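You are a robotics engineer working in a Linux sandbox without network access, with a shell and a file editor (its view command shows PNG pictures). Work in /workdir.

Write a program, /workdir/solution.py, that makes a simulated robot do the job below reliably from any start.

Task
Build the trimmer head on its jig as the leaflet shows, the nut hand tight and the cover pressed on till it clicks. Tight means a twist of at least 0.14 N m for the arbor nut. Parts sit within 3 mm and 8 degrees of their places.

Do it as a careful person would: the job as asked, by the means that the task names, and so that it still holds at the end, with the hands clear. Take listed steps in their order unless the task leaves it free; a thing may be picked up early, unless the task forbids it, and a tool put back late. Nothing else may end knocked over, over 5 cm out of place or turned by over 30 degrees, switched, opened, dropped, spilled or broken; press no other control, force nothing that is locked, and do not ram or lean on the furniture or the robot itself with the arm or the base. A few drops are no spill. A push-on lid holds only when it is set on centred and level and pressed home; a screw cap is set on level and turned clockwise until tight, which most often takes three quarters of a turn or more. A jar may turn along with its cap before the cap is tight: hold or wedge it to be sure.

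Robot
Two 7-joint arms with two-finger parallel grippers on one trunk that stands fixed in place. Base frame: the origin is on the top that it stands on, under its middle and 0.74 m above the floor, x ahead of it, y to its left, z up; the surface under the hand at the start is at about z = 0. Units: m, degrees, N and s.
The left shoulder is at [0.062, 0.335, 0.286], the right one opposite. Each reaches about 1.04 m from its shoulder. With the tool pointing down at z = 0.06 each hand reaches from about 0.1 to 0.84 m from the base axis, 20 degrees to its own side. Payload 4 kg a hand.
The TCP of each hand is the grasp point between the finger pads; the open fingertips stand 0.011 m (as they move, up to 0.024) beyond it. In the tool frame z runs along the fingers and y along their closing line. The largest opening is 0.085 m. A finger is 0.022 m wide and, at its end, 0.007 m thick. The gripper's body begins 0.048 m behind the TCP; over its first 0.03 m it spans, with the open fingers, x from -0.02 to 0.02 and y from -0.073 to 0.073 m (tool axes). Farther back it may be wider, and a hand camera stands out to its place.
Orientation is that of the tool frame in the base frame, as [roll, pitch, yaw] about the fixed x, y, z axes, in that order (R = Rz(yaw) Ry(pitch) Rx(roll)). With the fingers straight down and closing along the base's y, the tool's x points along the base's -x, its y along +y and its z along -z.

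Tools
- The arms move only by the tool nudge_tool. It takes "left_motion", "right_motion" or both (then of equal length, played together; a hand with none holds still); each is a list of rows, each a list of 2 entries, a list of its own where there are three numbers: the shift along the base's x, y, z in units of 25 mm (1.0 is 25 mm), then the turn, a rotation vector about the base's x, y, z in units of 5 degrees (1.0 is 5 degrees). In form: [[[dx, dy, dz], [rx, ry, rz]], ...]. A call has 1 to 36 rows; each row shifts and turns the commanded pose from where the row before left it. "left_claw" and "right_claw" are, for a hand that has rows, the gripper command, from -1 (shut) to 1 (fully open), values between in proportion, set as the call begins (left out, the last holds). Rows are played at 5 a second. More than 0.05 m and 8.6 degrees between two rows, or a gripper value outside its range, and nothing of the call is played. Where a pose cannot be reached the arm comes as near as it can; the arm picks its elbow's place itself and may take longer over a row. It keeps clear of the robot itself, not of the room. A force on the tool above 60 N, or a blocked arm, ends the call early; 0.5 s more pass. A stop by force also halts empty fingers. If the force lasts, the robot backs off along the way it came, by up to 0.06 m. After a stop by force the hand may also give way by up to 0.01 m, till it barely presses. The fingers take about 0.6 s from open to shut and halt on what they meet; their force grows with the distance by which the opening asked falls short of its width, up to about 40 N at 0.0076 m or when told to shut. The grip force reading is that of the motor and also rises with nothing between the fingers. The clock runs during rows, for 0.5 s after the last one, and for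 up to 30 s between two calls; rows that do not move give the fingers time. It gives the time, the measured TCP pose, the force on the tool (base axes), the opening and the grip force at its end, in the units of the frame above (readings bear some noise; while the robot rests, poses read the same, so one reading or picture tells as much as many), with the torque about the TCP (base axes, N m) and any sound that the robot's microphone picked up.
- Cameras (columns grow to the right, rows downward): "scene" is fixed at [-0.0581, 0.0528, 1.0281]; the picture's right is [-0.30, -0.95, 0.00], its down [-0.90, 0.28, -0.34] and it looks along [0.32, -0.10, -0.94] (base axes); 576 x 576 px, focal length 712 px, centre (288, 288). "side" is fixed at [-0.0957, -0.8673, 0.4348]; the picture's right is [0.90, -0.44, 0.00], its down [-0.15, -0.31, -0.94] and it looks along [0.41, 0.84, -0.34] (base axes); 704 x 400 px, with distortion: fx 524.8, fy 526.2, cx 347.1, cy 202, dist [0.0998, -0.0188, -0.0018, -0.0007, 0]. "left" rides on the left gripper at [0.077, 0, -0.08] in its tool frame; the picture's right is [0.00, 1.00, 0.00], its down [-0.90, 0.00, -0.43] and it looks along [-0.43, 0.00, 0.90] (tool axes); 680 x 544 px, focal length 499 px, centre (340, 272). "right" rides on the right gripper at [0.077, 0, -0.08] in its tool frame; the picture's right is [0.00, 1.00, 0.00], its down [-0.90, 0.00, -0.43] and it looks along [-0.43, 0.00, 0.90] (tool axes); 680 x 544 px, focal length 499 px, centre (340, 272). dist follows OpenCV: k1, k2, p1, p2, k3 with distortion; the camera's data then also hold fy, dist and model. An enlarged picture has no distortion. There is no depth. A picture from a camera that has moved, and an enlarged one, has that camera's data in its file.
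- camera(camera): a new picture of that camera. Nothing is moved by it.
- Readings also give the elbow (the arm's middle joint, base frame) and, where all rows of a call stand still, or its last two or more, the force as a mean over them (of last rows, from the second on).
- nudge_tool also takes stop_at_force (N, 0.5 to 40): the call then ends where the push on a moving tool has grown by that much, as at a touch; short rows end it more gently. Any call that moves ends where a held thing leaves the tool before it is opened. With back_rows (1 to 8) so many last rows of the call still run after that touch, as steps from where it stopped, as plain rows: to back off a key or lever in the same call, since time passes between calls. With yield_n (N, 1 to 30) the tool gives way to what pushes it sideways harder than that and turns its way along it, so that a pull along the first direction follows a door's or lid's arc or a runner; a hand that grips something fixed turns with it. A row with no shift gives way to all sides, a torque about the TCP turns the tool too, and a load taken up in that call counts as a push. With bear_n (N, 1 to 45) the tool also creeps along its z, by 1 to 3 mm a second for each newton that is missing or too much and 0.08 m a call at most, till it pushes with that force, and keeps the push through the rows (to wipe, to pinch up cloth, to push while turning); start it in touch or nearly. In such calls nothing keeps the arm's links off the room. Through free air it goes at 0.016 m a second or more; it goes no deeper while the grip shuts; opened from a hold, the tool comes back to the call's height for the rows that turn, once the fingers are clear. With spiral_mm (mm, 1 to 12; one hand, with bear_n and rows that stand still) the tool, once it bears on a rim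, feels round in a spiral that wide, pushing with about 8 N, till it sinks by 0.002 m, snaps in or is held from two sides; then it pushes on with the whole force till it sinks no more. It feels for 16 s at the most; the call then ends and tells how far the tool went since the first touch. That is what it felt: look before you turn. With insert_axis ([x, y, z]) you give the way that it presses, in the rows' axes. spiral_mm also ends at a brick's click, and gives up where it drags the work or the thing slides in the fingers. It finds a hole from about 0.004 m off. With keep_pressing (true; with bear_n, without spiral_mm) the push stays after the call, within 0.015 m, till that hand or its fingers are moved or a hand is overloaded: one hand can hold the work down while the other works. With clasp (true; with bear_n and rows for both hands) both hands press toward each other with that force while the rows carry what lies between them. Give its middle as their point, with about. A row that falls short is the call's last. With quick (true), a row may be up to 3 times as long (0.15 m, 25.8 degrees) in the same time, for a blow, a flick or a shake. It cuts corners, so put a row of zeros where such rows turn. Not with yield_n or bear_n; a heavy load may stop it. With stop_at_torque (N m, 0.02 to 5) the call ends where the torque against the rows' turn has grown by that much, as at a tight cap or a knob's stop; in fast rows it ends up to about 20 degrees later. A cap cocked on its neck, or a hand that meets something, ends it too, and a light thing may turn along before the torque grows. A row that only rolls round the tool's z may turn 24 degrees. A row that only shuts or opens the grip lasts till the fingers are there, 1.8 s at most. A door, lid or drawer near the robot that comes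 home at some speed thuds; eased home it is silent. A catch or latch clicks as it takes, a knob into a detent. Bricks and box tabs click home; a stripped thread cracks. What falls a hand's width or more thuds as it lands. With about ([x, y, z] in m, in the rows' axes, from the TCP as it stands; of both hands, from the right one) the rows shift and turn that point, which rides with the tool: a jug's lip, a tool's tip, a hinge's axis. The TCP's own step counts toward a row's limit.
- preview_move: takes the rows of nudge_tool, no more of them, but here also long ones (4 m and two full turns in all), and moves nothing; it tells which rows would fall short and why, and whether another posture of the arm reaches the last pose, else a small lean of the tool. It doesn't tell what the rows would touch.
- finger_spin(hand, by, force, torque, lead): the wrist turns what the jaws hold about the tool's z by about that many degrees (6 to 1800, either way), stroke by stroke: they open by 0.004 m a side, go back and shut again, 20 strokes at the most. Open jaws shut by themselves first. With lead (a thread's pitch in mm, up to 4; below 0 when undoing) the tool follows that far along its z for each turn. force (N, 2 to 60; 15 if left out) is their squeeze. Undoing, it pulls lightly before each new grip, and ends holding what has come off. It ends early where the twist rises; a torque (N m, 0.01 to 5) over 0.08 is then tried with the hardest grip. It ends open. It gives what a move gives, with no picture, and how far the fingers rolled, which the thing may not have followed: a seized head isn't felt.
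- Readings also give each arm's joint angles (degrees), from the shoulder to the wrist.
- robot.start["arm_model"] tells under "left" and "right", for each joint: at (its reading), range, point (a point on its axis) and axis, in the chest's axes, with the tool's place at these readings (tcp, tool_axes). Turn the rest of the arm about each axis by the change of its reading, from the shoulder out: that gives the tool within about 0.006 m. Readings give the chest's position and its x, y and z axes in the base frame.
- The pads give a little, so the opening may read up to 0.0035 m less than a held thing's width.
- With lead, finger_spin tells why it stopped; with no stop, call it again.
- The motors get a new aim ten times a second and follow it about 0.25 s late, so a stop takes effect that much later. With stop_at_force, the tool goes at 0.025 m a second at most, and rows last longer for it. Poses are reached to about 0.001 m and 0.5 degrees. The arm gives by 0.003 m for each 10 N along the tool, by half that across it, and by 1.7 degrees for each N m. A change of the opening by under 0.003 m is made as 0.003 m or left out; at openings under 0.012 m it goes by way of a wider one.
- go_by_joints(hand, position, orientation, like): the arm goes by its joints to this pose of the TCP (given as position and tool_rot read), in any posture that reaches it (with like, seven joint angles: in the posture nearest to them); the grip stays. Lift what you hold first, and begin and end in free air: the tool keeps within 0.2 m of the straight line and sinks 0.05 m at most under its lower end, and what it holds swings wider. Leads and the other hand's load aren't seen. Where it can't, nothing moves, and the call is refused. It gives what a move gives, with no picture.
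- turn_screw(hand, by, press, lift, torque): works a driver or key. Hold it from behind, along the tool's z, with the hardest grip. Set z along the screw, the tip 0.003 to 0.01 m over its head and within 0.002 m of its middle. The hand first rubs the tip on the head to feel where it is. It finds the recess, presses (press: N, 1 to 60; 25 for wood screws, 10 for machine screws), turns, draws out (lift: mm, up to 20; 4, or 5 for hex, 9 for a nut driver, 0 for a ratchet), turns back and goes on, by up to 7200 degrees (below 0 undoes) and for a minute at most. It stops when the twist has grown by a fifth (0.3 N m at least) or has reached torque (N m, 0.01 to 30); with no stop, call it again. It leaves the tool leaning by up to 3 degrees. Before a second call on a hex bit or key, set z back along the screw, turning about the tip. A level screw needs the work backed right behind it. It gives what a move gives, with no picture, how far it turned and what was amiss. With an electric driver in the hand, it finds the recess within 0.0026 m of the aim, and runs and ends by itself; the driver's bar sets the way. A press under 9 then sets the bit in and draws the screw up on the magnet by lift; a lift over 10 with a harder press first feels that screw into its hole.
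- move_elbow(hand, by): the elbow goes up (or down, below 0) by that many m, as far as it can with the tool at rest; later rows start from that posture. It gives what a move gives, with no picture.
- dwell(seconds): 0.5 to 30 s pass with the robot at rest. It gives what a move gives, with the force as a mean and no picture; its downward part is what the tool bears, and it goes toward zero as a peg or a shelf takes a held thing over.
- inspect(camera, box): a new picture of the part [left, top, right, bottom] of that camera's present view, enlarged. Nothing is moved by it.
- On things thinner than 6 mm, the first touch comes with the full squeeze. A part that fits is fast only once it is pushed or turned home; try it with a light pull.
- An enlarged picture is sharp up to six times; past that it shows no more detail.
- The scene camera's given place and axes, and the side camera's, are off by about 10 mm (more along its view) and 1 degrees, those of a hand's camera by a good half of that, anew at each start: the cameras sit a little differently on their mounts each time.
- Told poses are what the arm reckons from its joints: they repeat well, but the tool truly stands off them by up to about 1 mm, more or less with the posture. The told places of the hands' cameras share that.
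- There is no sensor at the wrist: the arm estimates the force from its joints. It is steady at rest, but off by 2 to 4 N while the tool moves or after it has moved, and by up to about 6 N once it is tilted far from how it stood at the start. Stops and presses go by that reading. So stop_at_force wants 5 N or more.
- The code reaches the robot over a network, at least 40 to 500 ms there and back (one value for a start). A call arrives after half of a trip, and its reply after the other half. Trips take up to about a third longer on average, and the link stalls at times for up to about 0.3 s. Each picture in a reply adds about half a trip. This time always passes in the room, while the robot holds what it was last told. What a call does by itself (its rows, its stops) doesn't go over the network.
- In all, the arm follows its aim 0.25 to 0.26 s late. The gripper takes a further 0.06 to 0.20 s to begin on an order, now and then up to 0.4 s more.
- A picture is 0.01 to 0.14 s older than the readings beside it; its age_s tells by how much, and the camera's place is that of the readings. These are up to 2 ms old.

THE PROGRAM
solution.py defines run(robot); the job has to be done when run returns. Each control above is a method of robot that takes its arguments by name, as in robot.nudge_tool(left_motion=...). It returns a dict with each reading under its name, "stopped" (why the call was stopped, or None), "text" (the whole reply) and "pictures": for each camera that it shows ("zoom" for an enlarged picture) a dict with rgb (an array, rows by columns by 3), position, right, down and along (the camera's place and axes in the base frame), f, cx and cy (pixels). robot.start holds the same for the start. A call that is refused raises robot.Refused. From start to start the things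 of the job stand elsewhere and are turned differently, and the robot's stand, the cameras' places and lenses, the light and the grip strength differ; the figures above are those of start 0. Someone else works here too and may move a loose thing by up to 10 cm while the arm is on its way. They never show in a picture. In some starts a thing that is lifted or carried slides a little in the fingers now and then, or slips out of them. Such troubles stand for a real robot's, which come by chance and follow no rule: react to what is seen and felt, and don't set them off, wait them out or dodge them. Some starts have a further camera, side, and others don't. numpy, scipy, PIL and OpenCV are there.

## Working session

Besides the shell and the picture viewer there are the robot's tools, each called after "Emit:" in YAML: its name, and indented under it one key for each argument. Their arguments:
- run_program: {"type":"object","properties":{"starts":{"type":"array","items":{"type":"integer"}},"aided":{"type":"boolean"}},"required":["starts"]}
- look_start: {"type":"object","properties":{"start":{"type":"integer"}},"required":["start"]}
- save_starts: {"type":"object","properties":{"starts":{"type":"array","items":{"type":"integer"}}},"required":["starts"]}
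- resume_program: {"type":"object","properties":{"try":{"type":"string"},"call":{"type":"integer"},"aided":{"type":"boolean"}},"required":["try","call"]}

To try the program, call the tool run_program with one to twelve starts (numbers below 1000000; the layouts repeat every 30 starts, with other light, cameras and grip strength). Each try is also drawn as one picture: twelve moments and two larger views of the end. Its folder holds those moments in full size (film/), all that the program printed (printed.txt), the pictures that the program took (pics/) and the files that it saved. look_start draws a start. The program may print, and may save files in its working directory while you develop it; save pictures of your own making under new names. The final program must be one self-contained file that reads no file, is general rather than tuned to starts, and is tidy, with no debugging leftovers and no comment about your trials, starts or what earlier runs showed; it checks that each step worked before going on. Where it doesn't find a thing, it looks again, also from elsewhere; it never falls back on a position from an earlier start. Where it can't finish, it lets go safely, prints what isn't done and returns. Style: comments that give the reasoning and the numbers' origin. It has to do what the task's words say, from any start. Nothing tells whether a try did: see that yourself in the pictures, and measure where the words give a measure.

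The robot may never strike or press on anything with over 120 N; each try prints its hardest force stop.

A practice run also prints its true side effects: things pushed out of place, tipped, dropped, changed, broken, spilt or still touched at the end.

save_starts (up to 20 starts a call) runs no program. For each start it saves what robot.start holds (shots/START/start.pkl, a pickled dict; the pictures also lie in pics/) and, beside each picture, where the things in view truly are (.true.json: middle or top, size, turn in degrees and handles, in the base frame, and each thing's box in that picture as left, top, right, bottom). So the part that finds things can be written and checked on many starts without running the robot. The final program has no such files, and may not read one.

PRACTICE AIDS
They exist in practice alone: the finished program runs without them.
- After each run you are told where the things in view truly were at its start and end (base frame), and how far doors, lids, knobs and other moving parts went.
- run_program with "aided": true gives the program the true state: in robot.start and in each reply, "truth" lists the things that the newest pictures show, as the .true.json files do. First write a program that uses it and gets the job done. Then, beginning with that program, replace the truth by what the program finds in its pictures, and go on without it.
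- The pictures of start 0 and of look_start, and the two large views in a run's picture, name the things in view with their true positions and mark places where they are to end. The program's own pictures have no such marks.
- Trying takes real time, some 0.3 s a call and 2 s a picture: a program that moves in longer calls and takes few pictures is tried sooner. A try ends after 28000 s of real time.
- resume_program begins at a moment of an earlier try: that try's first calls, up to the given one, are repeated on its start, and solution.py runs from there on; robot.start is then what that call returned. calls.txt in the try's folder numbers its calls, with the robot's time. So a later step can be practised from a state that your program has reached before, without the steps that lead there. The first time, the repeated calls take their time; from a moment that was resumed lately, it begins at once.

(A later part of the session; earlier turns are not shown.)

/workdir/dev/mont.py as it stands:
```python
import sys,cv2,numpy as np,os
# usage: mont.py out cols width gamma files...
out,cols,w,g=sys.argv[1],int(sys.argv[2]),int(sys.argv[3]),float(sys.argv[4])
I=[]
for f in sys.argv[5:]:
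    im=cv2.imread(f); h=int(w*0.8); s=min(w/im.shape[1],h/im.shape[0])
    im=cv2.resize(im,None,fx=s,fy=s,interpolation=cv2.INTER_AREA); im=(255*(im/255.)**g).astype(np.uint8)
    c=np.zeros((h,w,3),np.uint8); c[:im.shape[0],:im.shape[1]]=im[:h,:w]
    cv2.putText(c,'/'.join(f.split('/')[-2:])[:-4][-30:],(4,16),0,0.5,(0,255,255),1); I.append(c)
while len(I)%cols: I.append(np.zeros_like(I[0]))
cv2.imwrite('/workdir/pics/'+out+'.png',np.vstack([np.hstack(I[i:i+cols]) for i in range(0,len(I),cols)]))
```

View /workdir/pics/a.png

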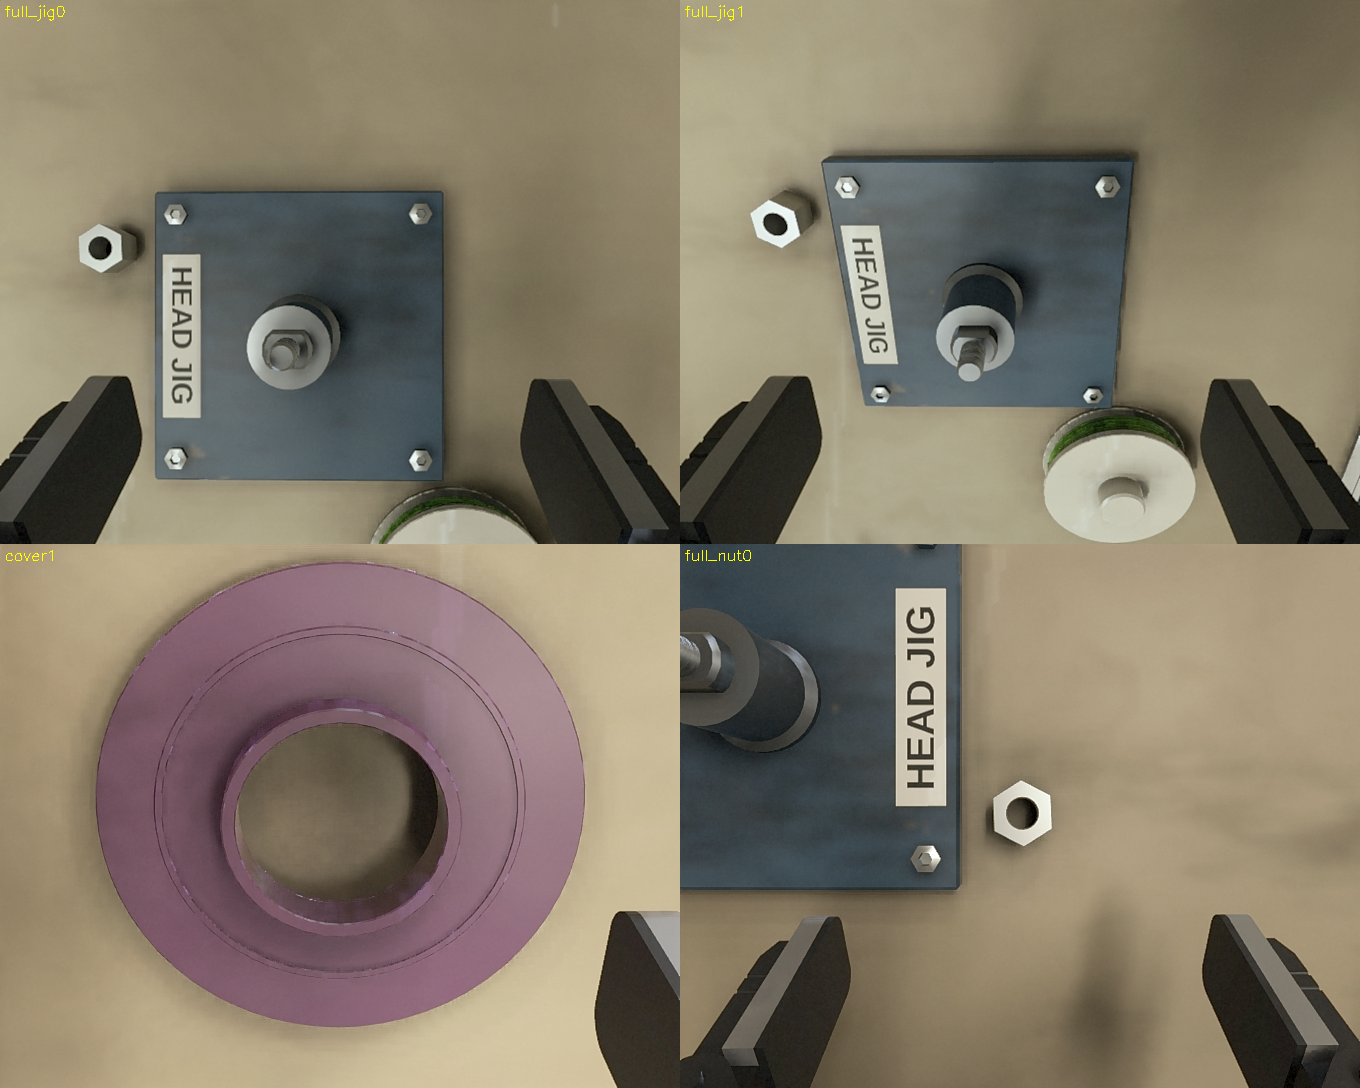

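```bash
cd /workdir && cat > dev/base1.py <<'E'
import numpy as np, cv2, pickle, os, time
from scipy.spatial.transform import Rotation as Rot
np.set_printoptions(precision=2,suppress=True,linewidth=200)
def down(h,lean=0):
    # h: azimuth of the tool's x (toward the camera). lean>0 tips the fingers toward the camera side
    return Rot.from_euler('ZYX',[h,-lean,180],degrees=True)
SH={'left':np.array([60,330.]),'right':np.array([60,-330.])}
class Arm:
    def __init__(s,robot,name):
        s.r=robot; s.n=name; s.last=robot.start; s.sync()
    def sync(s):
        s.p=np.array(s.last[s.n+'_position'])*1000; s.R=Rot.from_euler('xyz',s.last[s.n+'_tool_rot'],degrees=True)
        h,l,_=s.R.as_euler('ZYX',degrees=True); j7=s.last[s.n+'_joint angles'][6]
        ref=s.az(s.p)+(-j7 if s.n=='left' else j7)
        s.h=ref+(h-ref+180)%360-180; s.l=-l
    def az(s,p):
        d=np.array(p[:2])-SH[s.n]; return np.degrees(np.arctan2(d[1],d[0]))
    def go(s,p=None,h=None,l=0,claw=None,step=40,dstep=8,quiet=False,**kw):
        p=s.p if p is None else np.array(p,float); h=s.h if h is None else h
        d=p-s.p
        n=int(max(1,np.ceil(np.linalg.norm(d)/step),np.ceil(np.hypot(h-s.h,l-s.l)/dstep)))
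        if claw is not None: n=max(n,3); kw[s.n+'_claw']=claw
        rows=[];R=s.R
        for i in range(1,n+1):
            Rn=down(s.h+(h-s.h)*i/n,s.l+(l-s.l)*i/n)
            rows.append([list(d/n/25),list((Rn*R.inv()).as_rotvec(degrees=True)/5)]);R=Rn
        while rows:
            s.last=s.r.nudge_tool(**{s.n+'_motion':rows[:36]},**kw); rows=rows[36:]
            if s.last['stopped']: break
        s.sync(); l=s.last
        if not quiet: print(s.n,'->',p,round(h),'at',s.p,round(s.h,1),round(s.l,1),'F',l[s.n+'_contact_force'],'w',l[s.n+'_grip_width'],l['stopped'],[v for k,v in l.items() if 'reach' in k],'t',l['time_s'])
        return l
    def look(s,target,h,l,dist):
        R=down(h,l)
        cam=np.array(target)-R.apply([-0.36,0,0.933])*dist
        return s.go(cam-R.apply([77,0,-80]),h,l)
def proj(pic,P):
    d=np.array(P,float)/1000-pic['position']
    z=d@pic['along']
    return np.stack([pic['cx']+pic['f']*(d@pic['right'])/z,pic['cy']+pic['f']*(d@pic['down'])/z],-1)
def zoom(robot,A,P,half,name):
    pic=robot.camera(camera=A.n)['pictures'][A.n]
    u=proj(pic,P); z=(np.array(P)-pic['position']*1000)@pic['along']; h=half/z*pic['f']
    box=[int(max(0,u[0]-h*1.25)),int(max(0,u[1]-h)),int(min(680,u[0]+h*1.25)),int(min(544,u[1]+h))]
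    zp=robot.inspect(camera=A.n,box=box)['pictures']['zoom']
    pickle.dump((pic,zp,A.n,{k:v for k,v in A.last.items() if k!='pictures'}),open(name+'.pkl','wb'))
    cv2.imwrite(name+'.png',zp['rgb'][:,:,::-1])
E
cat > dev/e4.py <<'E'
def run(robot):
    L=Arm(robot,'left');R=Arm(robot,'right')
    J=[304,-103,25]
    for A,B in ((L,R),(R,L)):
        B.go(B.p*[1,1,0]+[0,0,360]);B.go([330,SH[B.n][1]*1.3,360],0)
        a=A.az(J)
        A.go([304,-103,300],a)
        for i,dh in enumerate((-120,-40,40,120)):
            A.go([304,-103,140],a+dh); zoom(robot,A,J,90,f'jig_{A.n}{i}')
        for i,v in enumerate([(a+90,-30,230),(a,-25,230),(a-90,22,300)]):
            A.look(J,*v); zoom(robot,A,J,45 if i<2 else 90,f'jig_{A.n}{i+4}')
        A.go([304,-103,140],a)
        if A is L:
            for ax in range(3):
                out=[]
                for st in [0.2]*4+[-0.2]*8+[0.2]*4:
                    d=np.zeros(3);d[ax]=st
                    r=robot.nudge_tool(left_motion=[[list(d/25),[0,0,0]]]); out.append(r['left_position'][ax]*1000)
                print('small',ax,np.array(out))
            A.last=r;A.sync()
        parts=[('hous',[246,149,18],62),('eye',[383,88,8],16),('nut',[217,-60,8],18)] if A is L else [('spool',[376,-212,18],50),('cover',[334,-405,10],62),('spring',[143,293,12],26)]
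        for name,P,half in parts:
            a=A.az(P)
            if name=='spring': B.go([500,400,400],0)
            A.go([P[0],P[1],160],a)
            for i,v in enumerate([(a,0,200),(a+90,-30,220),(a-90,22,200),(a-130,0,170)] if name!='spring' else [(a-90,0,170),(a-130,-25,200),(a-130,20,170)]):
                A.look(P,*v); zoom(robot,A,P,half,f'{name}_{i}')
            A.go([P[0],P[1],160],a)
E
cat dev/base1.py dev/e4.py > solution.py
```

```text
(no output)
```

Emit:
run_program:
  starts: [0]
  aided: true

```text
start 0: the program ran to its end; ended at 215 s after 180 calls; force stops 0; side effects: none; picture: runs/006_start0/film.png
truly, at the start (base frame, m): head housing middle [0.246, 0.149, 0.018], turned 158.0 degrees; line eyelet middle [0.215, -0.301, 0.008], turned 174.0 degrees; line eyelet middle [0.383, 0.088, 0.008], turned 132.0 degrees; head spring middle [0.143, 0.293, 0.012], turned -135.0 degrees; wound spool middle [0.376, -0.212, 0.018], turned 178.0 degrees; bump knob middle [0.018, -0.218, 0.014], turned 175.0 degrees; arbor nut middle [0.217, -0.06, 0.008], turned -58.0 degrees; head cover middle [0.334, -0.405, 0.01], turned -83.0 degrees; leaflet middle [0.606, -0.108, 0.133], turned -91.0 degrees
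truly, at the end (base frame, m): head housing middle [0.246, 0.149, 0.018], turned 158.0 degrees; line eyelet middle [0.215, -0.301, 0.008], turned 174.0 degrees; line eyelet middle [0.383, 0.088, 0.008], turned 132.0 degrees; head spring middle [0.143, 0.293, 0.012], turned -135.0 degrees; wound spool middle [0.376, -0.212, 0.018], turned 178.0 degrees; bump knob middle [0.018, -0.218, 0.014], turned 175.0 degrees; arbor nut middle [0.217, -0.06, 0.008], turned -58.0 degrees; head cover middle [0.334, -0.405, 0.01], turned -83.0 degrees
 [] t 166.2
right -> [ 376. -212.  160.] 20 at [ 375.4 -211.8  160.5] 20.2 -0.2 F [0.0, 1.9, -1.9] w 0.0853 None [] t 167.7
right -> [ 371.32 -213.75  124.6 ] 20 at [ 371.3 -213.4  124.2] 20.2 0.1 F [-0.8, 1.2, -0.1] w 0.0853 None [] t 168.6
right -> [ 353.42 -151.54  125.38] 110 at [ 352.9 -151.1  124.7] 111.1 -29.9 F [-0.1, 1.6, -2.4] w 0.0853 None [] t 172.0
right -> [ 360.41 -170.25  114.96] -70 at [ 360.3 -171.   116.1] -70.1 21.9 F [0.0, 2.0, -0.7] w 0.0853 None [] t 177.8
right -> [ 381.28 -197.11   96.61] -110 at [ 381.5 -196.8   96.6] -109.4 0.1 F [0.0, -0.3, -1.5] w 0.0853 None [] t 180.0
right -> [ 376. -212.  160.] 20 at [ 376.5 -212.6  160.1] 20.5 -0.2 F [-1.2, 0.5, -0.9] w 0.0853 None [] t 184.4
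right -> [ 334. -405.  160.] -15 at [ 334.2 -404.   159.2] -15.1 0.1 F [0.3, 0.4, -2.0] w 0.0853 None [] t 186.7
right -> [ 329.18 -403.68  116.6 ] -15 at [ 329.4 -404.5  116.9] -15.7 0.1 F [1.0, 0.3, -0.6] w 0.0853 None [] t 188.5
right -> [ 351.04 -342.75  117.38] 75 at [ 351.2 -343.2  116.4] 75.0 -29.8 F [0.1, -0.2, -1.5] w 0.0853 None [] t 191.9
right -> [ 345.77 -362.01  106.96] -105 at [ 346.1 -362.3  107.6] -105.4 21.9 F [0.5, 1.6, 0.5] w 0.0853 None [] t 197.7
right -> [ 346.99 -396.01   88.61] -145 at [ 346.3 -396.5   88.3] -145.6 -0.3 F [-0.2, 1.0, 0.1] w 0.0853 None [] t 199.9
right -> [ 334. -405.  160.] -15 at [ 334.9 -404.8  160.4] -14.9 0.2 F [0.7, -0.8, -2.4] w 0.0853 None [] t 204.3
left -> [500. 400. 400.] 0 at [499.4 401.4 400. ] 0.0 -0.0 F [1.2, -1.2, -0.2] w 0.0853 None [] t 206.7
right -> [143. 293. 160.] 82 at [153.5 250.5 159.2] 76.4 -0.1 F [-0.6, 1.1, -1.6] w 0.0853 None ['row 18 (row 18: the arm would meet the other arm; short by 0.006 m and 1.0 degrees)'] t 210.9
right -> [127.34 295.09  90.61] -8 at [154.1 249.8 159.6] 76.2 0.1 F [-1.0, 1.1, -1.5] w 0.0853 None ['row 1 (row 1: the arm would meet the other arm; short by 0.008 m and 8.0 degrees)'] t 211.8
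right -> [170.33 263.08 110.73] -48 at [154.1 249.7 159.6] 76.2 0.1 F [-1.0, 1.1, -1.4] w 0.0853 None ['row 1 (row 1: the arm would meet the other arm; short by 0.003 m and 8.0 degrees)'] t 213.0
right -> [114.85 323.81  80.47] -48 at [154.1 249.7 159.6] 76.2 0.1 F [-1.1, 1.1, -1.4] w 0.0853 None ['row 1 (row 1: the arm would meet the other arm; short by 0.007 m and 8.0 degrees)'] t 214.2
right -> [143. 293. 160.] 82 at [154.1 249.7 159.6] 76.2 0.1 F [-1.0, 1.1, -1.5] w 0.0853 None ['row 1 (row 1: the arm would meet the other arm; short by 0.022 m and 3.0 degrees)'] t 215.4
```

```bash
cd /workdir && grep -E "small|row" runs/006_start0/printed.txt
```

```text
small 0 [303.2 304.4 304.3 304.3 304.3 304.3 304.3 303.  303.1 303.1 303.1 303.1 303.1 303.1 303.1 303.1]
small 1 [-102.9 -102.  -102.1 -102.1 -102.1 -102.1 -102.1 -102.3 -102.5 -102.7 -103.7 -103.6 -103.6 -103.6 -102.4 -102.5]
small 2 [140.  140.1 140.  141.2 141.1 141.1 139.9 140.  140.  140.  140.  138.9 139.  140.1 140.1 140. ]
right -> [143. 293. 160.] 82 at [153.5 250.5 159.2] 76.4 -0.1 F [-0.6, 1.1, -1.6] w 0.0853 None ['row 18 (row 18: the arm would meet the other arm; short by 0.006 m and 1.0 degrees)'] t 210.9
right -> [127.34 295.09  90.61] -8 at [154.1 249.8 159.6] 76.2 0.1 F [-1.0, 1.1, -1.5] w 0.0853 None ['row 1 (row 1: the arm would meet the other arm; short by 0.008 m and 8.0 degrees)'] t 211.8
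right -> [170.33 263.08 110.73] -48 at [154.1 249.7 159.6] 76.2 0.1 F [-1.0, 1.1, -1.4] w 0.0853 None ['row 1 (row 1: the arm would meet the other arm; short by 0.003 m and 8.0 degrees)'] t 213.0
right -> [114.85 323.81  80.47] -48 at [154.1 249.7 159.6] 76.2 0.1 F [-1.1, 1.1, -1.4] w 0.0853 None ['row 1 (row 1: the arm would meet the other arm; short by 0.007 m and 8.0 degrees)'] t 214.2
right -> [143. 293. 160.] 82 at [154.1 249.7 159.6] 76.2 0.1 F [-1.0, 1.1, -1.5] w 0.0853 None ['row 1 (row 1: the arm would meet the other arm; short by 0.022 m and 3.0 degrees)'] t 215.4
```

```bash
cd /workdir && cat > dev/e5.py <<'E'
def run(robot):
    L=Arm(robot,'left');R=Arm(robot,'right')
    J=[304,-103,25]
    A,B=L,R
    B.go([330,SH[B.n][1]*1.3,360],0)
    a=A.az(J)
    A.go([304,-103,300],a);A.go([304,-103,110],0)
    ref=None
    for ax in range(3):
        for st in [0.2]*4+[-0.2]*7+[0.2]*3:
            d=np.zeros(3);d[ax]=st
            r=robot.nudge_tool(left_motion=[[list(d/25),[0,0,0]]])
            z=robot.inspect(camera='left',box=[260,240,420,368])['pictures']['zoom']
            g=z['rgb'].astype(np.float32).mean(2)
            if ref is None: ref=g
            sh,_=cv2.phaseCorrelate(ref.copy(),g.copy(),cv2.createHanningWindow((680,544),cv2.CV_32F))
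            print(ax,st,np.array(r['left_position'])*1000,r['left_tool_rot'],'cam',z['position']*1000,z['along']*1000,'img mm',np.array(sh)/z['f']*165,r['left_contact_force'])
    A.last=r;A.sync()
    A.go([304,-103,200]);A.go([300,500,400],0);A.go([0,650,400],90)
    A=R;P=[143,293,12];a=A.az(P);A.go([304,-103,200],0);A.go([P[0],P[1],160],a-90)
    for i,v in enumerate([(a-90,0,170),(a-130,-25,200),(a-130,20,170)]):
        A.look(P,*v); zoom(robot,A,P,26,f'spring_{i}')
    A.go([304,-103,200],0);A.go([300,-500,400],0);A.go([0,-650,400],-90)
    A=L;P=[18,-218,14];a=A.az(P);A.go([400,330,400],0);A.go([304,-103,200],0);A.go([100,-190,160],10)
    for i,v in enumerate([(10,-15,200),(30,-30,220),(30,-55,260)]):
        A.look(P,*v); zoom(robot,A,P,36,f'knob_{i}')
E
cat dev/base1.py dev/e5.py > solution.py
```

```text
(no output)
```

Emit:
run_program:
  starts: [0]
  aided: true

```text
start 0: the program crashed; ended at 84 s after 105 calls; force stops 0; side effects: none; picture: runs/007_start0/film.png
truly, at the start (base frame, m): head housing middle [0.246, 0.149, 0.018], turned 158.0 degrees; line eyelet middle [0.215, -0.301, 0.008], turned 174.0 degrees; line eyelet middle [0.383, 0.088, 0.008], turned 132.0 degrees; head spring middle [0.143, 0.293, 0.012], turned -135.0 degrees; wound spool middle [0.376, -0.212, 0.018], turned 178.0 degrees; bump knob middle [0.018, -0.218, 0.014], turned 175.0 degrees; arbor nut middle [0.217, -0.06, 0.008], turned -58.0 degrees; head cover middle [0.334, -0.405, 0.01], turned -83.0 degrees; leaflet middle [0.606, -0.108, 0.133], turned -91.0 degrees
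truly, at the end (base frame, m): head housing middle [0.246, 0.149, 0.018], turned 158.0 degrees; line eyelet middle [0.215, -0.301, 0.008], turned 174.0 degrees; line eyelet middle [0.383, 0.088, 0.008], turned 132.0 degrees; head spring middle [0.143, 0.293, 0.012], turned -135.0 degrees; wound spool middle [0.376, -0.212, 0.018], turned 178.0 degrees; bump knob middle [0.018, -0.218, 0.014], turned 175.0 degrees; arbor nut middle [0.217, -0.06, 0.008], turned -58.0 degrees; head cover middle [0.334, -0.405, 0.01], turned -83.0 degrees
[-428.1    1.5 -903.7] img mm [-0.02  0.1 ] [0.0, -1.4, 0.0]
left -> [ 304. -103.  200.] 0 at [ 303.8 -102.6  200.8] -0.1 -0.3 F [0.8, -0.9, 0.1] w 0.0853 None [] t 55.4
left -> [300. 500. 400.] 0 at [300.5 501.  398.9] 0.2 -0.0 F [0.4, -0.4, 0.2] w 0.0853 None [] t 59.4
left -> [  0. 650. 400.] 90 at [ 98.6 585.3 395.8] 74.4 5.9 F [3.7, -5.1, 6.2] w 0.0853 stopped in row 12 (left hand): the arm was blocked (hand on something outside); the commanded pose is now the measured one [] t 62.3
right -> [ 304. -103.  200.] 0 at [ 305.2 -104.1  200.3] 0.0 0.1 F [1.1, 0.6, -1.6] w 0.0853 None [] t 65.7
right -> [143. 293. 160.] -8 at [155.  262.8 161.6] -6.6 0.1 F [0.0, -0.2, 1.1] w 0.0853 None ['row 11 (row 11: the arm would meet the other arm; short by 0.033 m and 1.0 degrees)'] t 68.5
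right -> [127.34 295.09  90.61] -8 at [154.9 264.  161. ] -6.7 0.1 F [0.8, -0.1, 0.0] w 0.0853 None ['row 1 (row 1: the arm would meet the other arm; short by 0.026 m and 0.0 degrees)'] t 70.1
right -> [170.33 263.08 110.73] -48 at [170.6 262.7 110.8] -47.7 -25.4 F [0.5, -0.2, 0.3] w 0.0853 None [] t 72.3
right -> [114.85 323.81  80.47] -48 at [149.8 285.   99.1] -47.4 -8.8 F [1.4, 1.1, -1.2] w 0.0853 None ["row 3 (row 3: the arm would meet the robot's body; short by 0.012 m and 6.0 degrees)"] t 73.9
right -> [ 304. -103.  200.] 0 at [ 304.  -104.2  200.6] 0.0 0.2 F [0.4, 1.6, 0.0] w 0.0853 None [] t 77.3
right -> [ 300. -500.  400.] 0 at [ 299.8 -500.6  400.4] -0.2 -0.0 F [1.2, -0.2, -1.6] w 0.0853 None [] t 80.4
right -> [   0. -650.  400.] -90 at [   0.7 -647.8  399.8] -90.3 -0.2 F [-0.3, 0.8, -0.9] w 0.0853 None [] t 83.4
Traceback (most recent call last):
  File "solution.py", line 71, in run
    A=L;P=[18,-218,14];a=A.az(P);A.go([400,330,400],0);A.go([304,-103,200],0);A.go([100,-190,160],10)
                                 ~~~~^^^^^^^^^^^^^^^^^
  File "solution.py", line 28, in go
    s.last=s.r.nudge_tool(**{s.n+'_motion':rows[:36]},**kw); rows=rows[36:]
           ~~~~~~~~~~~~~~^^^^^^^^^^^^^^^^^^^^^^^^^^^^^^^^^^
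Refused: row 1 steps farther than a row can; nothing moved
```

```bash
cd /workdir && head -42 runs/007_start0/printed.txt | awk 'NR<=14 || (NR>28)'; python3 dev/mont.py a 4 480 0.6 runs/006_start0/{jig_left6,jig_right5,hous_2,hous_1,spool_2,cover_2,cover_1,eye_1}.png runs/007_start0/{knob_0,knob_2,spring_0,spring_1}.png
```

```text
right -> [ 330. -429.  360.] 0 at [ 329.4 -428.5  358.7] -0.2 0.1 F [-0.5, 1.4, -0.4] w 0.0853 None [] t 5.2
left -> [ 304. -103.  300.] -61 at [ 304.4 -104.   300.3] -60.5 -0.0 F [0.4, -0.3, 0.1] w 0.0853 None [] t 8.9
left -> [ 304. -103.  110.] 0 at [ 304.  -103.   109.9] 0.0 0.1 F [-0.6, -1.0, 0.1] w 0.0853 None [] t 11.1
0 0.2 [ 303.9 -102.7  110.2] [180.0, -0.2, -0.2] cam [ 378.8 -103.3  191.2] [-427.9    1.4 -903.8] img mm [-0.  0.] [-0.5, -1.1, 0.1]
0 0.2 [ 303.9 -102.7  110.1] [180.0, -0.2, -0.2] cam [ 378.8 -103.3  191.1] [-428.     1.6 -903.7] img mm [0.06 0.03] [-0.5, -1.1, 0.1]
0 0.2 [ 305.  -103.2  110.3] [180.0, -0.2, -0.2] cam [ 379.8 -103.5  191.2] [-428.     1.6 -903.8] img mm [-0.29  1.04] [-0.6, -0.8, 0.5]
0 0.2 [ 304.9 -103.1  110.2] [180.0, -0.2, -0.2] cam [ 379.7 -103.5  191.3] [-427.9    1.5 -903.8] img mm [-0.3   0.96] [-0.7, -0.8, 0.6]
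0 -0.2 [ 304.8 -103.1  110.3] [180.0, -0.2, -0.2] cam [ 379.8 -103.5  191.3] [-427.9    1.5 -903.8] img mm [-0.3   0.96] [-0.6, -0.8, 0.5]
0 -0.2 [ 304.8 -103.1  110.3] [180.0, -0.2, -0.2] cam [ 379.7 -103.5  191.3] [-427.9    1.5 -903.8] img mm [-0.3   0.95] [-0.7, -0.8, 0.5]
0 -0.2 [ 304.  -102.9  110.1] [180.0, -0.2, -0.2] cam [ 378.7 -103.1  191.2] [-427.9    1.4 -903.8] img mm [ 0.06 -0.04] [-0.2, -1.1, 0.5]
0 -0.2 [ 304.1 -103.   110.2] [180.0, -0.2, -0.2] cam [ 378.8 -103.1  191.2] [-427.9    1.3 -903.8] img mm [0.01 0.06] [-0.2, -1.2, 0.5]
0 -0.2 [ 304.1 -103.   110.2] [180.0, -0.2, -0.2] cam [ 378.8 -103.1  191.2] [-428.     1.3 -903.8] img mm [0.03 0.06] [-0.2, -1.2, 0.5]
0 -0.2 [ 304.1 -103.   110.2] [180.0, -0.2, -0.2] cam [ 378.8 -103.1  191.2] [-427.9    1.3 -903.8] img mm [0.02 0.05] [-0.2, -1.2, 0.5]
0 -0.2 [ 304.1 -103.   110.2] [180.0, -0.2, -0.2] cam [ 378.8 -103.1  191.2] [-427.9    1.3 -903.8] img mm [0.02 0.06] [-0.2, -1.1, 0.6]
1 0.2 [ 303.9 -102.9  110.1] [180.0, -0.2, -0.2] cam [ 378.8 -103.2  191.3] [-427.7    1.6 -903.9] img mm [0.   0.08] [0.1, -1.5, 0.7]
1 0.2 [ 303.9 -102.9  110.1] [180.0, -0.2, -0.2] cam [ 378.8 -103.2  191.3] [-427.7    1.6 -903.9] img mm [-0.01  0.08] [0.1, -1.5, 0.6]
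1 0.2 [ 303.9 -102.9  110.1] [180.0, -0.2, -0.2] cam [ 378.8 -103.2  191.3] [-427.7    1.6 -903.9] img mm [0.01 0.08] [0.2, -1.4, 0.6]
2 0.2 [ 303.9 -102.9  110.1] [180.0, -0.2, -0.2] cam [ 378.8 -103.2  191.3] [-427.7    1.6 -903.9] img mm [-0.01  0.08] [0.1, -1.4, 0.6]
2 0.2 [ 303.9 -102.9  110.1] [180.0, -0.2, -0.2] cam [ 378.8 -103.2  191.3] [-427.7    1.7 -903.9] img mm [0.01 0.08] [0.1, -1.5, 0.6]
2 0.2 [ 304.  -103.   111.1] [180.0, -0.2, -0.2] cam [ 378.8 -103.4  192.2] [-427.7    1.3 -903.9] img mm [-0.14 -0.47] [-0.1, -1.6, 0.0]
2 0.2 [ 304.  -102.9  110.9] [180.0, -0.2, -0.2] cam [ 378.8 -103.4  192.1] [-427.9    1.6 -903.8] img mm [-0.03 -0.43] [-0.1, -1.5, 0.0]
2 -0.2 [ 304.  -102.9  111. ] [180.0, -0.2, -0.2] cam [ 378.8 -103.4  192.1] [-427.8    1.5 -903.8] img mm [-0.05 -0.45] [-0.1, -1.5, 0.0]
2 -0.2 [ 304.  -102.9  111. ] [180.0, -0.2, -0.2] cam [ 378.8 -103.4  192.1] [-427.8    1.5 -903.8] img mm [-0.04 -0.44] [-0.1, -1.6, 0.0]
2 -0.2 [ 304.  -102.9  110. ] [180.0, -0.2, -0.2] cam [ 378.6 -103.2  190.8] [-428.3    1.8 -903.6] img mm [0.06 0.11] [0.0, -1.4, 0.0]
2 -0.2 [ 304.1 -102.9  110.2] [180.0, -0.2, -0.2] cam [ 378.7 -103.3  191. ] [-428.1    1.5 -903.7] img mm [-0.05  0.09] [0.0, -1.4, 0.0]
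2 -0.2 [ 304.1 -102.9  110.1] [180.0, -0.2, -0.2] cam [ 378.7 -103.3  191. ] [-428.1    1.6 -903.7] img mm [-0.04  0.1 ] [-0.1, -1.4, 0.0]
2 -0.2 [ 304.1 -102.9  110.1] [180.0, -0.2, -0.2] cam [ 378.7 -103.3  191. ] [-428.1    1.5 -903.7] img mm [-0.04  0.09] [0.0, -1.4, 0.0]
2 -0.2 [ 304.1 -102.9  110.1] [180.0, -0.2, -0.2] cam [ 378.7 -103.3  191. ] [-428.2    1.5 -903.7] img mm [-0.05  0.08] [0.0, -1.4, 0.0]
[ WARN:0@0.099] global loadsave.cpp:275 findDecoder imread_('runs/007_start0/knob_0.png'): can't open/read file: check file path/integrity
Traceback (most recent call last):
  File "/workdir/dev/mont.py", line 6, in <module>
    im=cv2.imread(f); h=int(w*0.8); s=min(w/im.shape[1],h/im.shape[0])
                                            ^^^^^^^^
AttributeError: 'NoneType' object has no attribute 'shape'
```

View /workdir/pics/a.png

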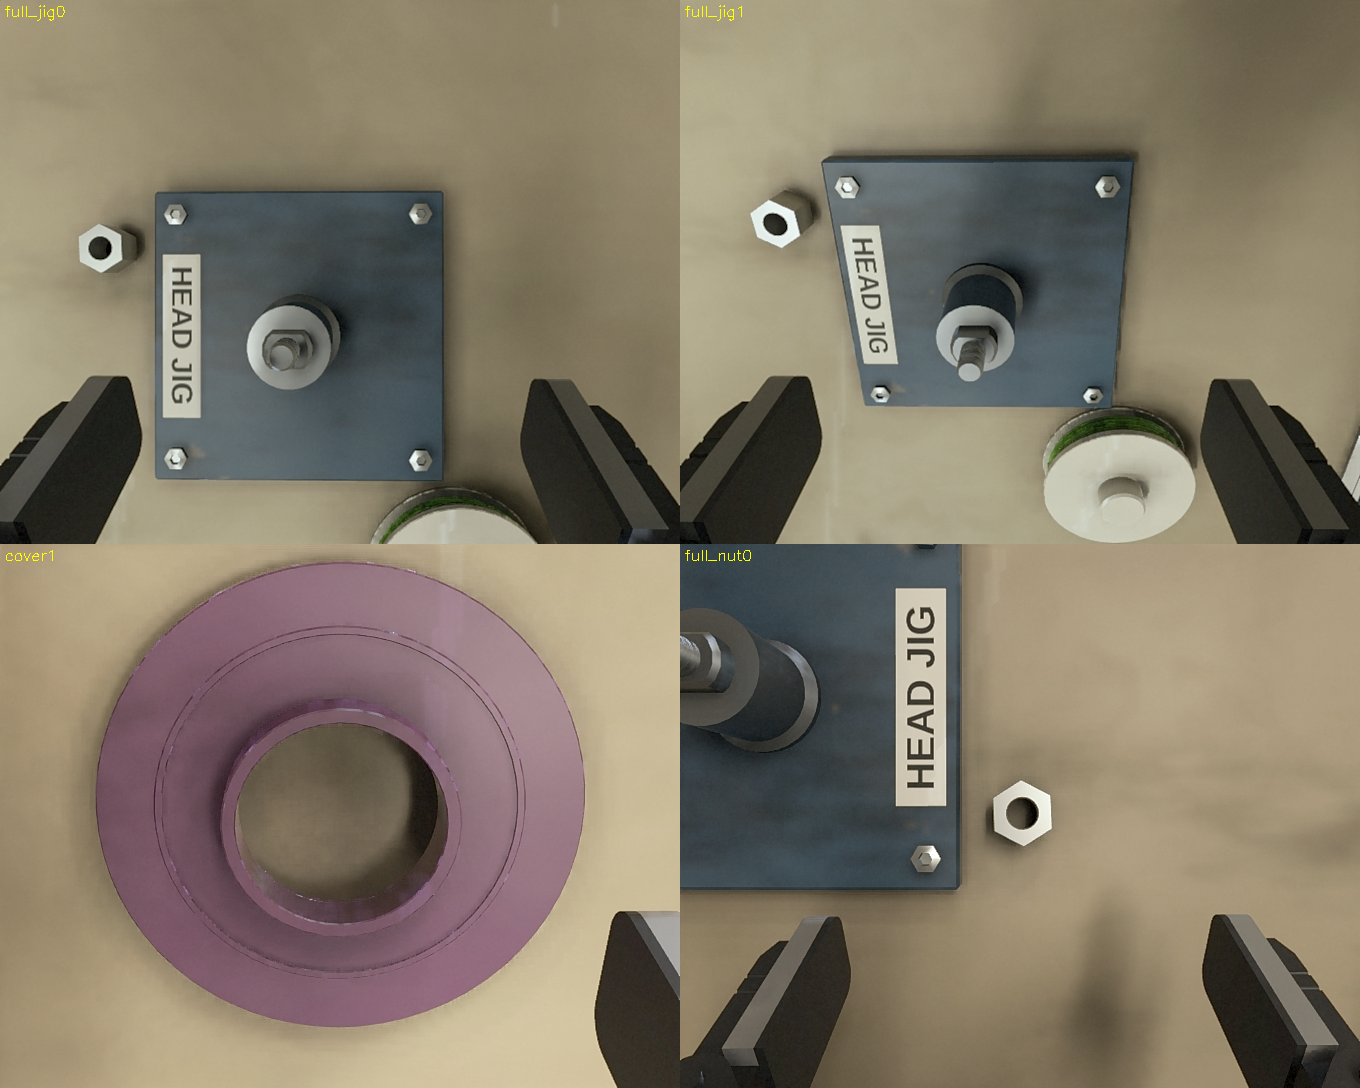

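```bash
cd /workdir && cat > dev/e6.py <<'E'
def run(robot):
    L=Arm(robot,'left');R=Arm(robot,'right')
    A,B=L,R
    B.go([330,SH[B.n][1]*1.3,360],0)
    A.go([304,-103,300],-60);A.go([304,-103,110],0)
    def mv(rows,**kw):
        r=robot.nudge_tool(left_motion=[[list(np.array(d[:3])/25),list(np.array(d[3:] or [0,0,0])/5)] for d in rows],**kw); A.last=r
        return np.r_[np.array(r['left_position'])*1000,r['left_tool_rot']]
    for name,f in [('up4',lambda d:[[0,0,4],[d,0,-4]]),('up1.5',lambda d:[[0,0,1.5],[d,0,-1.5]]),('plain+still',lambda d:[[d,0,0],[0,0,0],[0,0,0],[0,0,0]]),('plain',lambda d:[[d,0,0]]),('rot',lambda d:[[d,0,0,0,0,2],[0,0,0,0,0,-2]])]:
        o=np.array([mv(f(d)) for d in [0]+[0.2]*12+[-0.2]*12])
        print(name);print(o[:,0]-304);print(o[:,1]+103);print(o[:,2]-110)
    print('yaw',np.array([mv([[0,0,0,0,0,d]])[5] for d in [0.1]*12+[-0.1]*12]))
    print('pitch',np.array([mv([[0,0,0,0,d,0]])[4] for d in [0.1]*12+[-0.1]*12]))
    print('descent'); print(np.array([mv([[0,0,-2]],stop_at_force=8) for d in range(8)]).T)
    A.sync()
    R.go([300,-600,400],0)
    A=L;P=[18,-218,14];A.go([304,-103,200],0);A.go([120,-170,160],10)
    for i,v in enumerate([(20,-15,200),(30,-30,220),(200-360,20,260)]):
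        A.look(P,*v); zoom(robot,A,P,36,f'knob_{i}')
E
cat dev/base1.py dev/e6.py > solution.py
```

```text
(no output)
```

Emit:
run_program:
  starts: [0]
  aided: true

```text
start 0: the program ran to its end; ended at 204 s after 196 calls; force stops 0; side effects: none; picture: runs/008_start0/film.png
truly, at the start (base frame, m): head housing middle [0.246, 0.149, 0.018], turned 158.0 degrees; line eyelet middle [0.215, -0.301, 0.008], turned 174.0 degrees; line eyelet middle [0.383, 0.088, 0.008], turned 132.0 degrees; head spring middle [0.143, 0.293, 0.012], turned -135.0 degrees; wound spool middle [0.376, -0.212, 0.018], turned 178.0 degrees; bump knob middle [0.018, -0.218, 0.014], turned 175.0 degrees; arbor nut middle [0.217, -0.06, 0.008], turned -58.0 degrees; head cover middle [0.334, -0.405, 0.01], turned -83.0 degrees; leaflet middle [0.606, -0.108, 0.133], turned -91.0 degrees
truly, at the end (base frame, m): head housing middle [0.246, 0.149, 0.018], turned 158.0 degrees; line eyelet middle [0.215, -0.301, 0.008], turned 174.0 degrees; line eyelet middle [0.383, 0.088, 0.008], turned 132.0 degrees; head spring middle [0.143, 0.293, 0.012], turned -135.0 degrees; wound spool middle [0.376, -0.212, 0.018], turned 178.0 degrees; bump knob middle [0.018, -0.218, 0.014], turned 175.0 degrees; arbor nut middle [0.217, -0.06, 0.008], turned -58.0 degrees; head cover middle [0.334, -0.405, 0.01], turned -83.0 degrees
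5 0.7 0.6 0.7 0.6 1.3 1.1 1.1]
plain+still
[1.4 1.3 1.3 1.3 1.3 2.6 2.6 2.6 2.6 2.6 2.6 3.4 3.4 3.4 3.4 3.4 3.4 2.4 2.4 2.4 2.4 2.4 3.2 1.5 1.6]
[-0.2 -0.2 -0.2 -0.2 -0.2  0.7  0.7  0.6  0.6  0.6  0.6  0.4  0.4  0.4  0.4  0.4  0.4  0.7  0.8  0.8  0.8  0.8  1.   0.   0.1]
[1.2 1.1 1.1 1.1 1.1 0.2 0.2 0.2 0.2 0.2 0.2 0.7 0.6 0.6 0.6 0.6 0.6 0.8 0.7 0.7 0.7 0.7 0.6 0.7 0.6]
plain
[1.7 1.6 1.6 1.6 1.6 1.6 1.7 2.9 2.8 2.8 2.8 2.8 4.2 4.1 3.2 3.3 3.3 2.8 2.9 1.8 2.  2.  2.  2.  0.9]
[ 0.1  0.1  0.1  0.1  0.1  0.1  0.1  0.1  0.   0.   0.   0.   0.6  0.6  0.7  0.7  0.8 -0.2 -0.1  0.2  0.2  0.3  0.3  0.3  0.3]
[0.6 0.6 0.6 0.6 0.6 0.6 0.6 0.7 0.7 0.8 0.7 0.7 0.6 0.6 0.5 0.7 0.6 0.5 0.5 0.6 0.7 0.6 0.7 0.7 0.5]
rot
[1.7 1.2 1.3 2.2 2.  2.1 2.2 2.7 2.5 3.4 3.5 3.4 3.6 3.5 3.3 3.2 3.  3.2 2.5 2.7 1.8 2.  2.  1.3 1.5]
[-0.2 -0.1  0.2 -0.4  0.1  0.  -0.1  0.5  0.4 -0.1  0.2  0.   1.   0.9  0.7  0.6  0.1  0.1  0.2  0.1  0.7  0.6  0.5  0.7  0.6]
[0.7 0.9 0.7 1.  0.6 0.7 0.7 1.  0.9 0.8 0.6 0.3 0.4 0.4 0.7 0.7 0.6 0.8 0.6 0.4 0.7 0.8 0.9 0.8 0.7]
yaw [0.3 0.3 0.3 0.3 0.3 0.8 0.8 0.8 0.8 0.8 1.3 1.3 1.3 1.3 1.3 0.8 0.8 0.8 0.8 0.8 0.3 0.3 0.3 0.3]
pitch [-0.3  0.2  0.2  0.2  0.2  0.2  0.7  0.7  0.7  0.7  0.7  0.7  1.   1.   1.   0.5  0.5  0.5  0.5  0.5  0.5  0.   0.   0. ]
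descent
[[ 305.1  305.2  305.1  305.3  305.6  305.4  305.2  305.1]
 [-102.4 -102.3 -102.5 -102.5 -102.7 -102.7 -102.6 -102.5]
 [ 108.2  106.4  104.   103.   100.2   98.6   96.3   94.6]
 [ 179.9  179.9  179.9  179.9  179.9  179.9  179.9  179.9]
 [   0.1    0.1    0.1    0.     0.     0.     0.1    0. ]
 [   0.3    0.3    0.3    0.3    0.3    0.3    0.3    0.3]]
right -> [ 300. -600.  400.] 0 at [ 300.1 -598.9  400.2] 0.0 -0.0 F [0.7, -0.7, -1.0] w 0.0853 None [] t 194.3
left -> [ 304. -103.  200.] 0 at [ 303.8 -102.9  200.4] -0.2 0.2 F [1.6, 0.4, -0.1] w 0.0853 None [] t 195.5
left -> [ 120. -170.  160.] 10 at [ 120.6 -170.3  159.8] 10.1 -0.0 F [0.1, -0.5, 0.0] w 0.0853 None [] t 197.9
left -> [  39.39 -210.22  118.26] 20 at [  44.7 -207.1  120.9] 19.5 -14.0 F [1.7, -0.2, 0.5] w 0.0853 None ["row 3 (row 3: the arm would meet the robot's body; short by 0.007 m and 1.0 degrees)"] t 199.2
left -> [  73.89 -185.73  121.38] 30 at [  74.1 -185.8  121.9] 29.7 -30.1 F [-0.8, -0.5, 0.6] w 0.0853 None [] t 200.9
left -> [  55.59 -204.32  172.45] -160 at [  67.8 -193.2  140.6] -40.2 -11.7 F [0.3, -1.4, -0.8] w 0.0853 None ['row 10 (row 10: the arm would meet the other arm; short by 0.002 m and 6.0 degrees)'] t 203.9
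```

```bash
cd /workdir && head -16 runs/008_start0/printed.txt | tail -13; python3 dev/mont.py a 4 480 0.6 runs/006_start0/{jig_left6,jig_right5,hous_2,hous_1,spool_2,cover_2,cover_1}.png runs/008_start0/knob_{0,2}.png runs/007_start0/{spring_0,spring_1}.png runs/007_start0/film/09*.png
```

```text
up4
[1.7 1.6 1.6 1.7 2.  1.8 2.7 2.7 2.6 2.6 2.6 3.3 3.5 3.3 3.3 3.2 3.1 2.3 2.2 2.  2.  1.8 1.9 1.1 1.4]
[ 0.5  0.5  0.4  0.2 -0.3 -0.2  0.1  0.   0.1  0.  -0.1  0.9  0.2  0.1  0.   0.   0.1  0.2  0.   0.   0.  -0.2 -0.3  0.   0.2]
[0.3 0.7 0.4 0.6 0.9 0.5 0.9 0.8 1.  0.8 0.3 0.5 0.8 1.1 0.3 1.1 1.1 1.  0.2 0.6 0.5 1.  0.9 1.1 0.9]
up1.5
[1.3 1.3 1.8 1.4 2.3 2.1 2.  3.1 2.9 2.8 3.8 3.8 3.7 3.5 3.6 2.9 3.3 3.1 2.4 2.  2.  2.  2.  1.9 1.3]
[ 0.2  0.3  0.2  0.3  0.2  0.3  0.3  0.2  0.2  0.3  0.2  0.2  0.4  0.5  0.3  0.7  0.4  0.6  1.   0.7  0.7  0.6  0.7  0.8 -0.3]
[1.1 0.9 0.9 0.5 0.3 0.8 0.7 0.9 0.8 0.6 0.3 0.4 1.  0.4 0.4 0.6 0.8 0.5 0.7 0.6 0.7 0.6 1.3 1.1 1.1]
plain+still
[1.4 1.3 1.3 1.3 1.3 2.6 2.6 2.6 2.6 2.6 2.6 3.4 3.4 3.4 3.4 3.4 3.4 2.4 2.4 2.4 2.4 2.4 3.2 1.5 1.6]
[-0.2 -0.2 -0.2 -0.2 -0.2  0.7  0.7  0.6  0.6  0.6  0.6  0.4  0.4  0.4  0.4  0.4  0.4  0.7  0.8  0.8  0.8  0.8  1.   0.   0.1]
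[1.2 1.1 1.1 1.1 1.1 0.2 0.2 0.2 0.2 0.2 0.2 0.7 0.6 0.6 0.6 0.6 0.6 0.8 0.7 0.7 0.7 0.7 0.6 0.7 0.6]
plain
```

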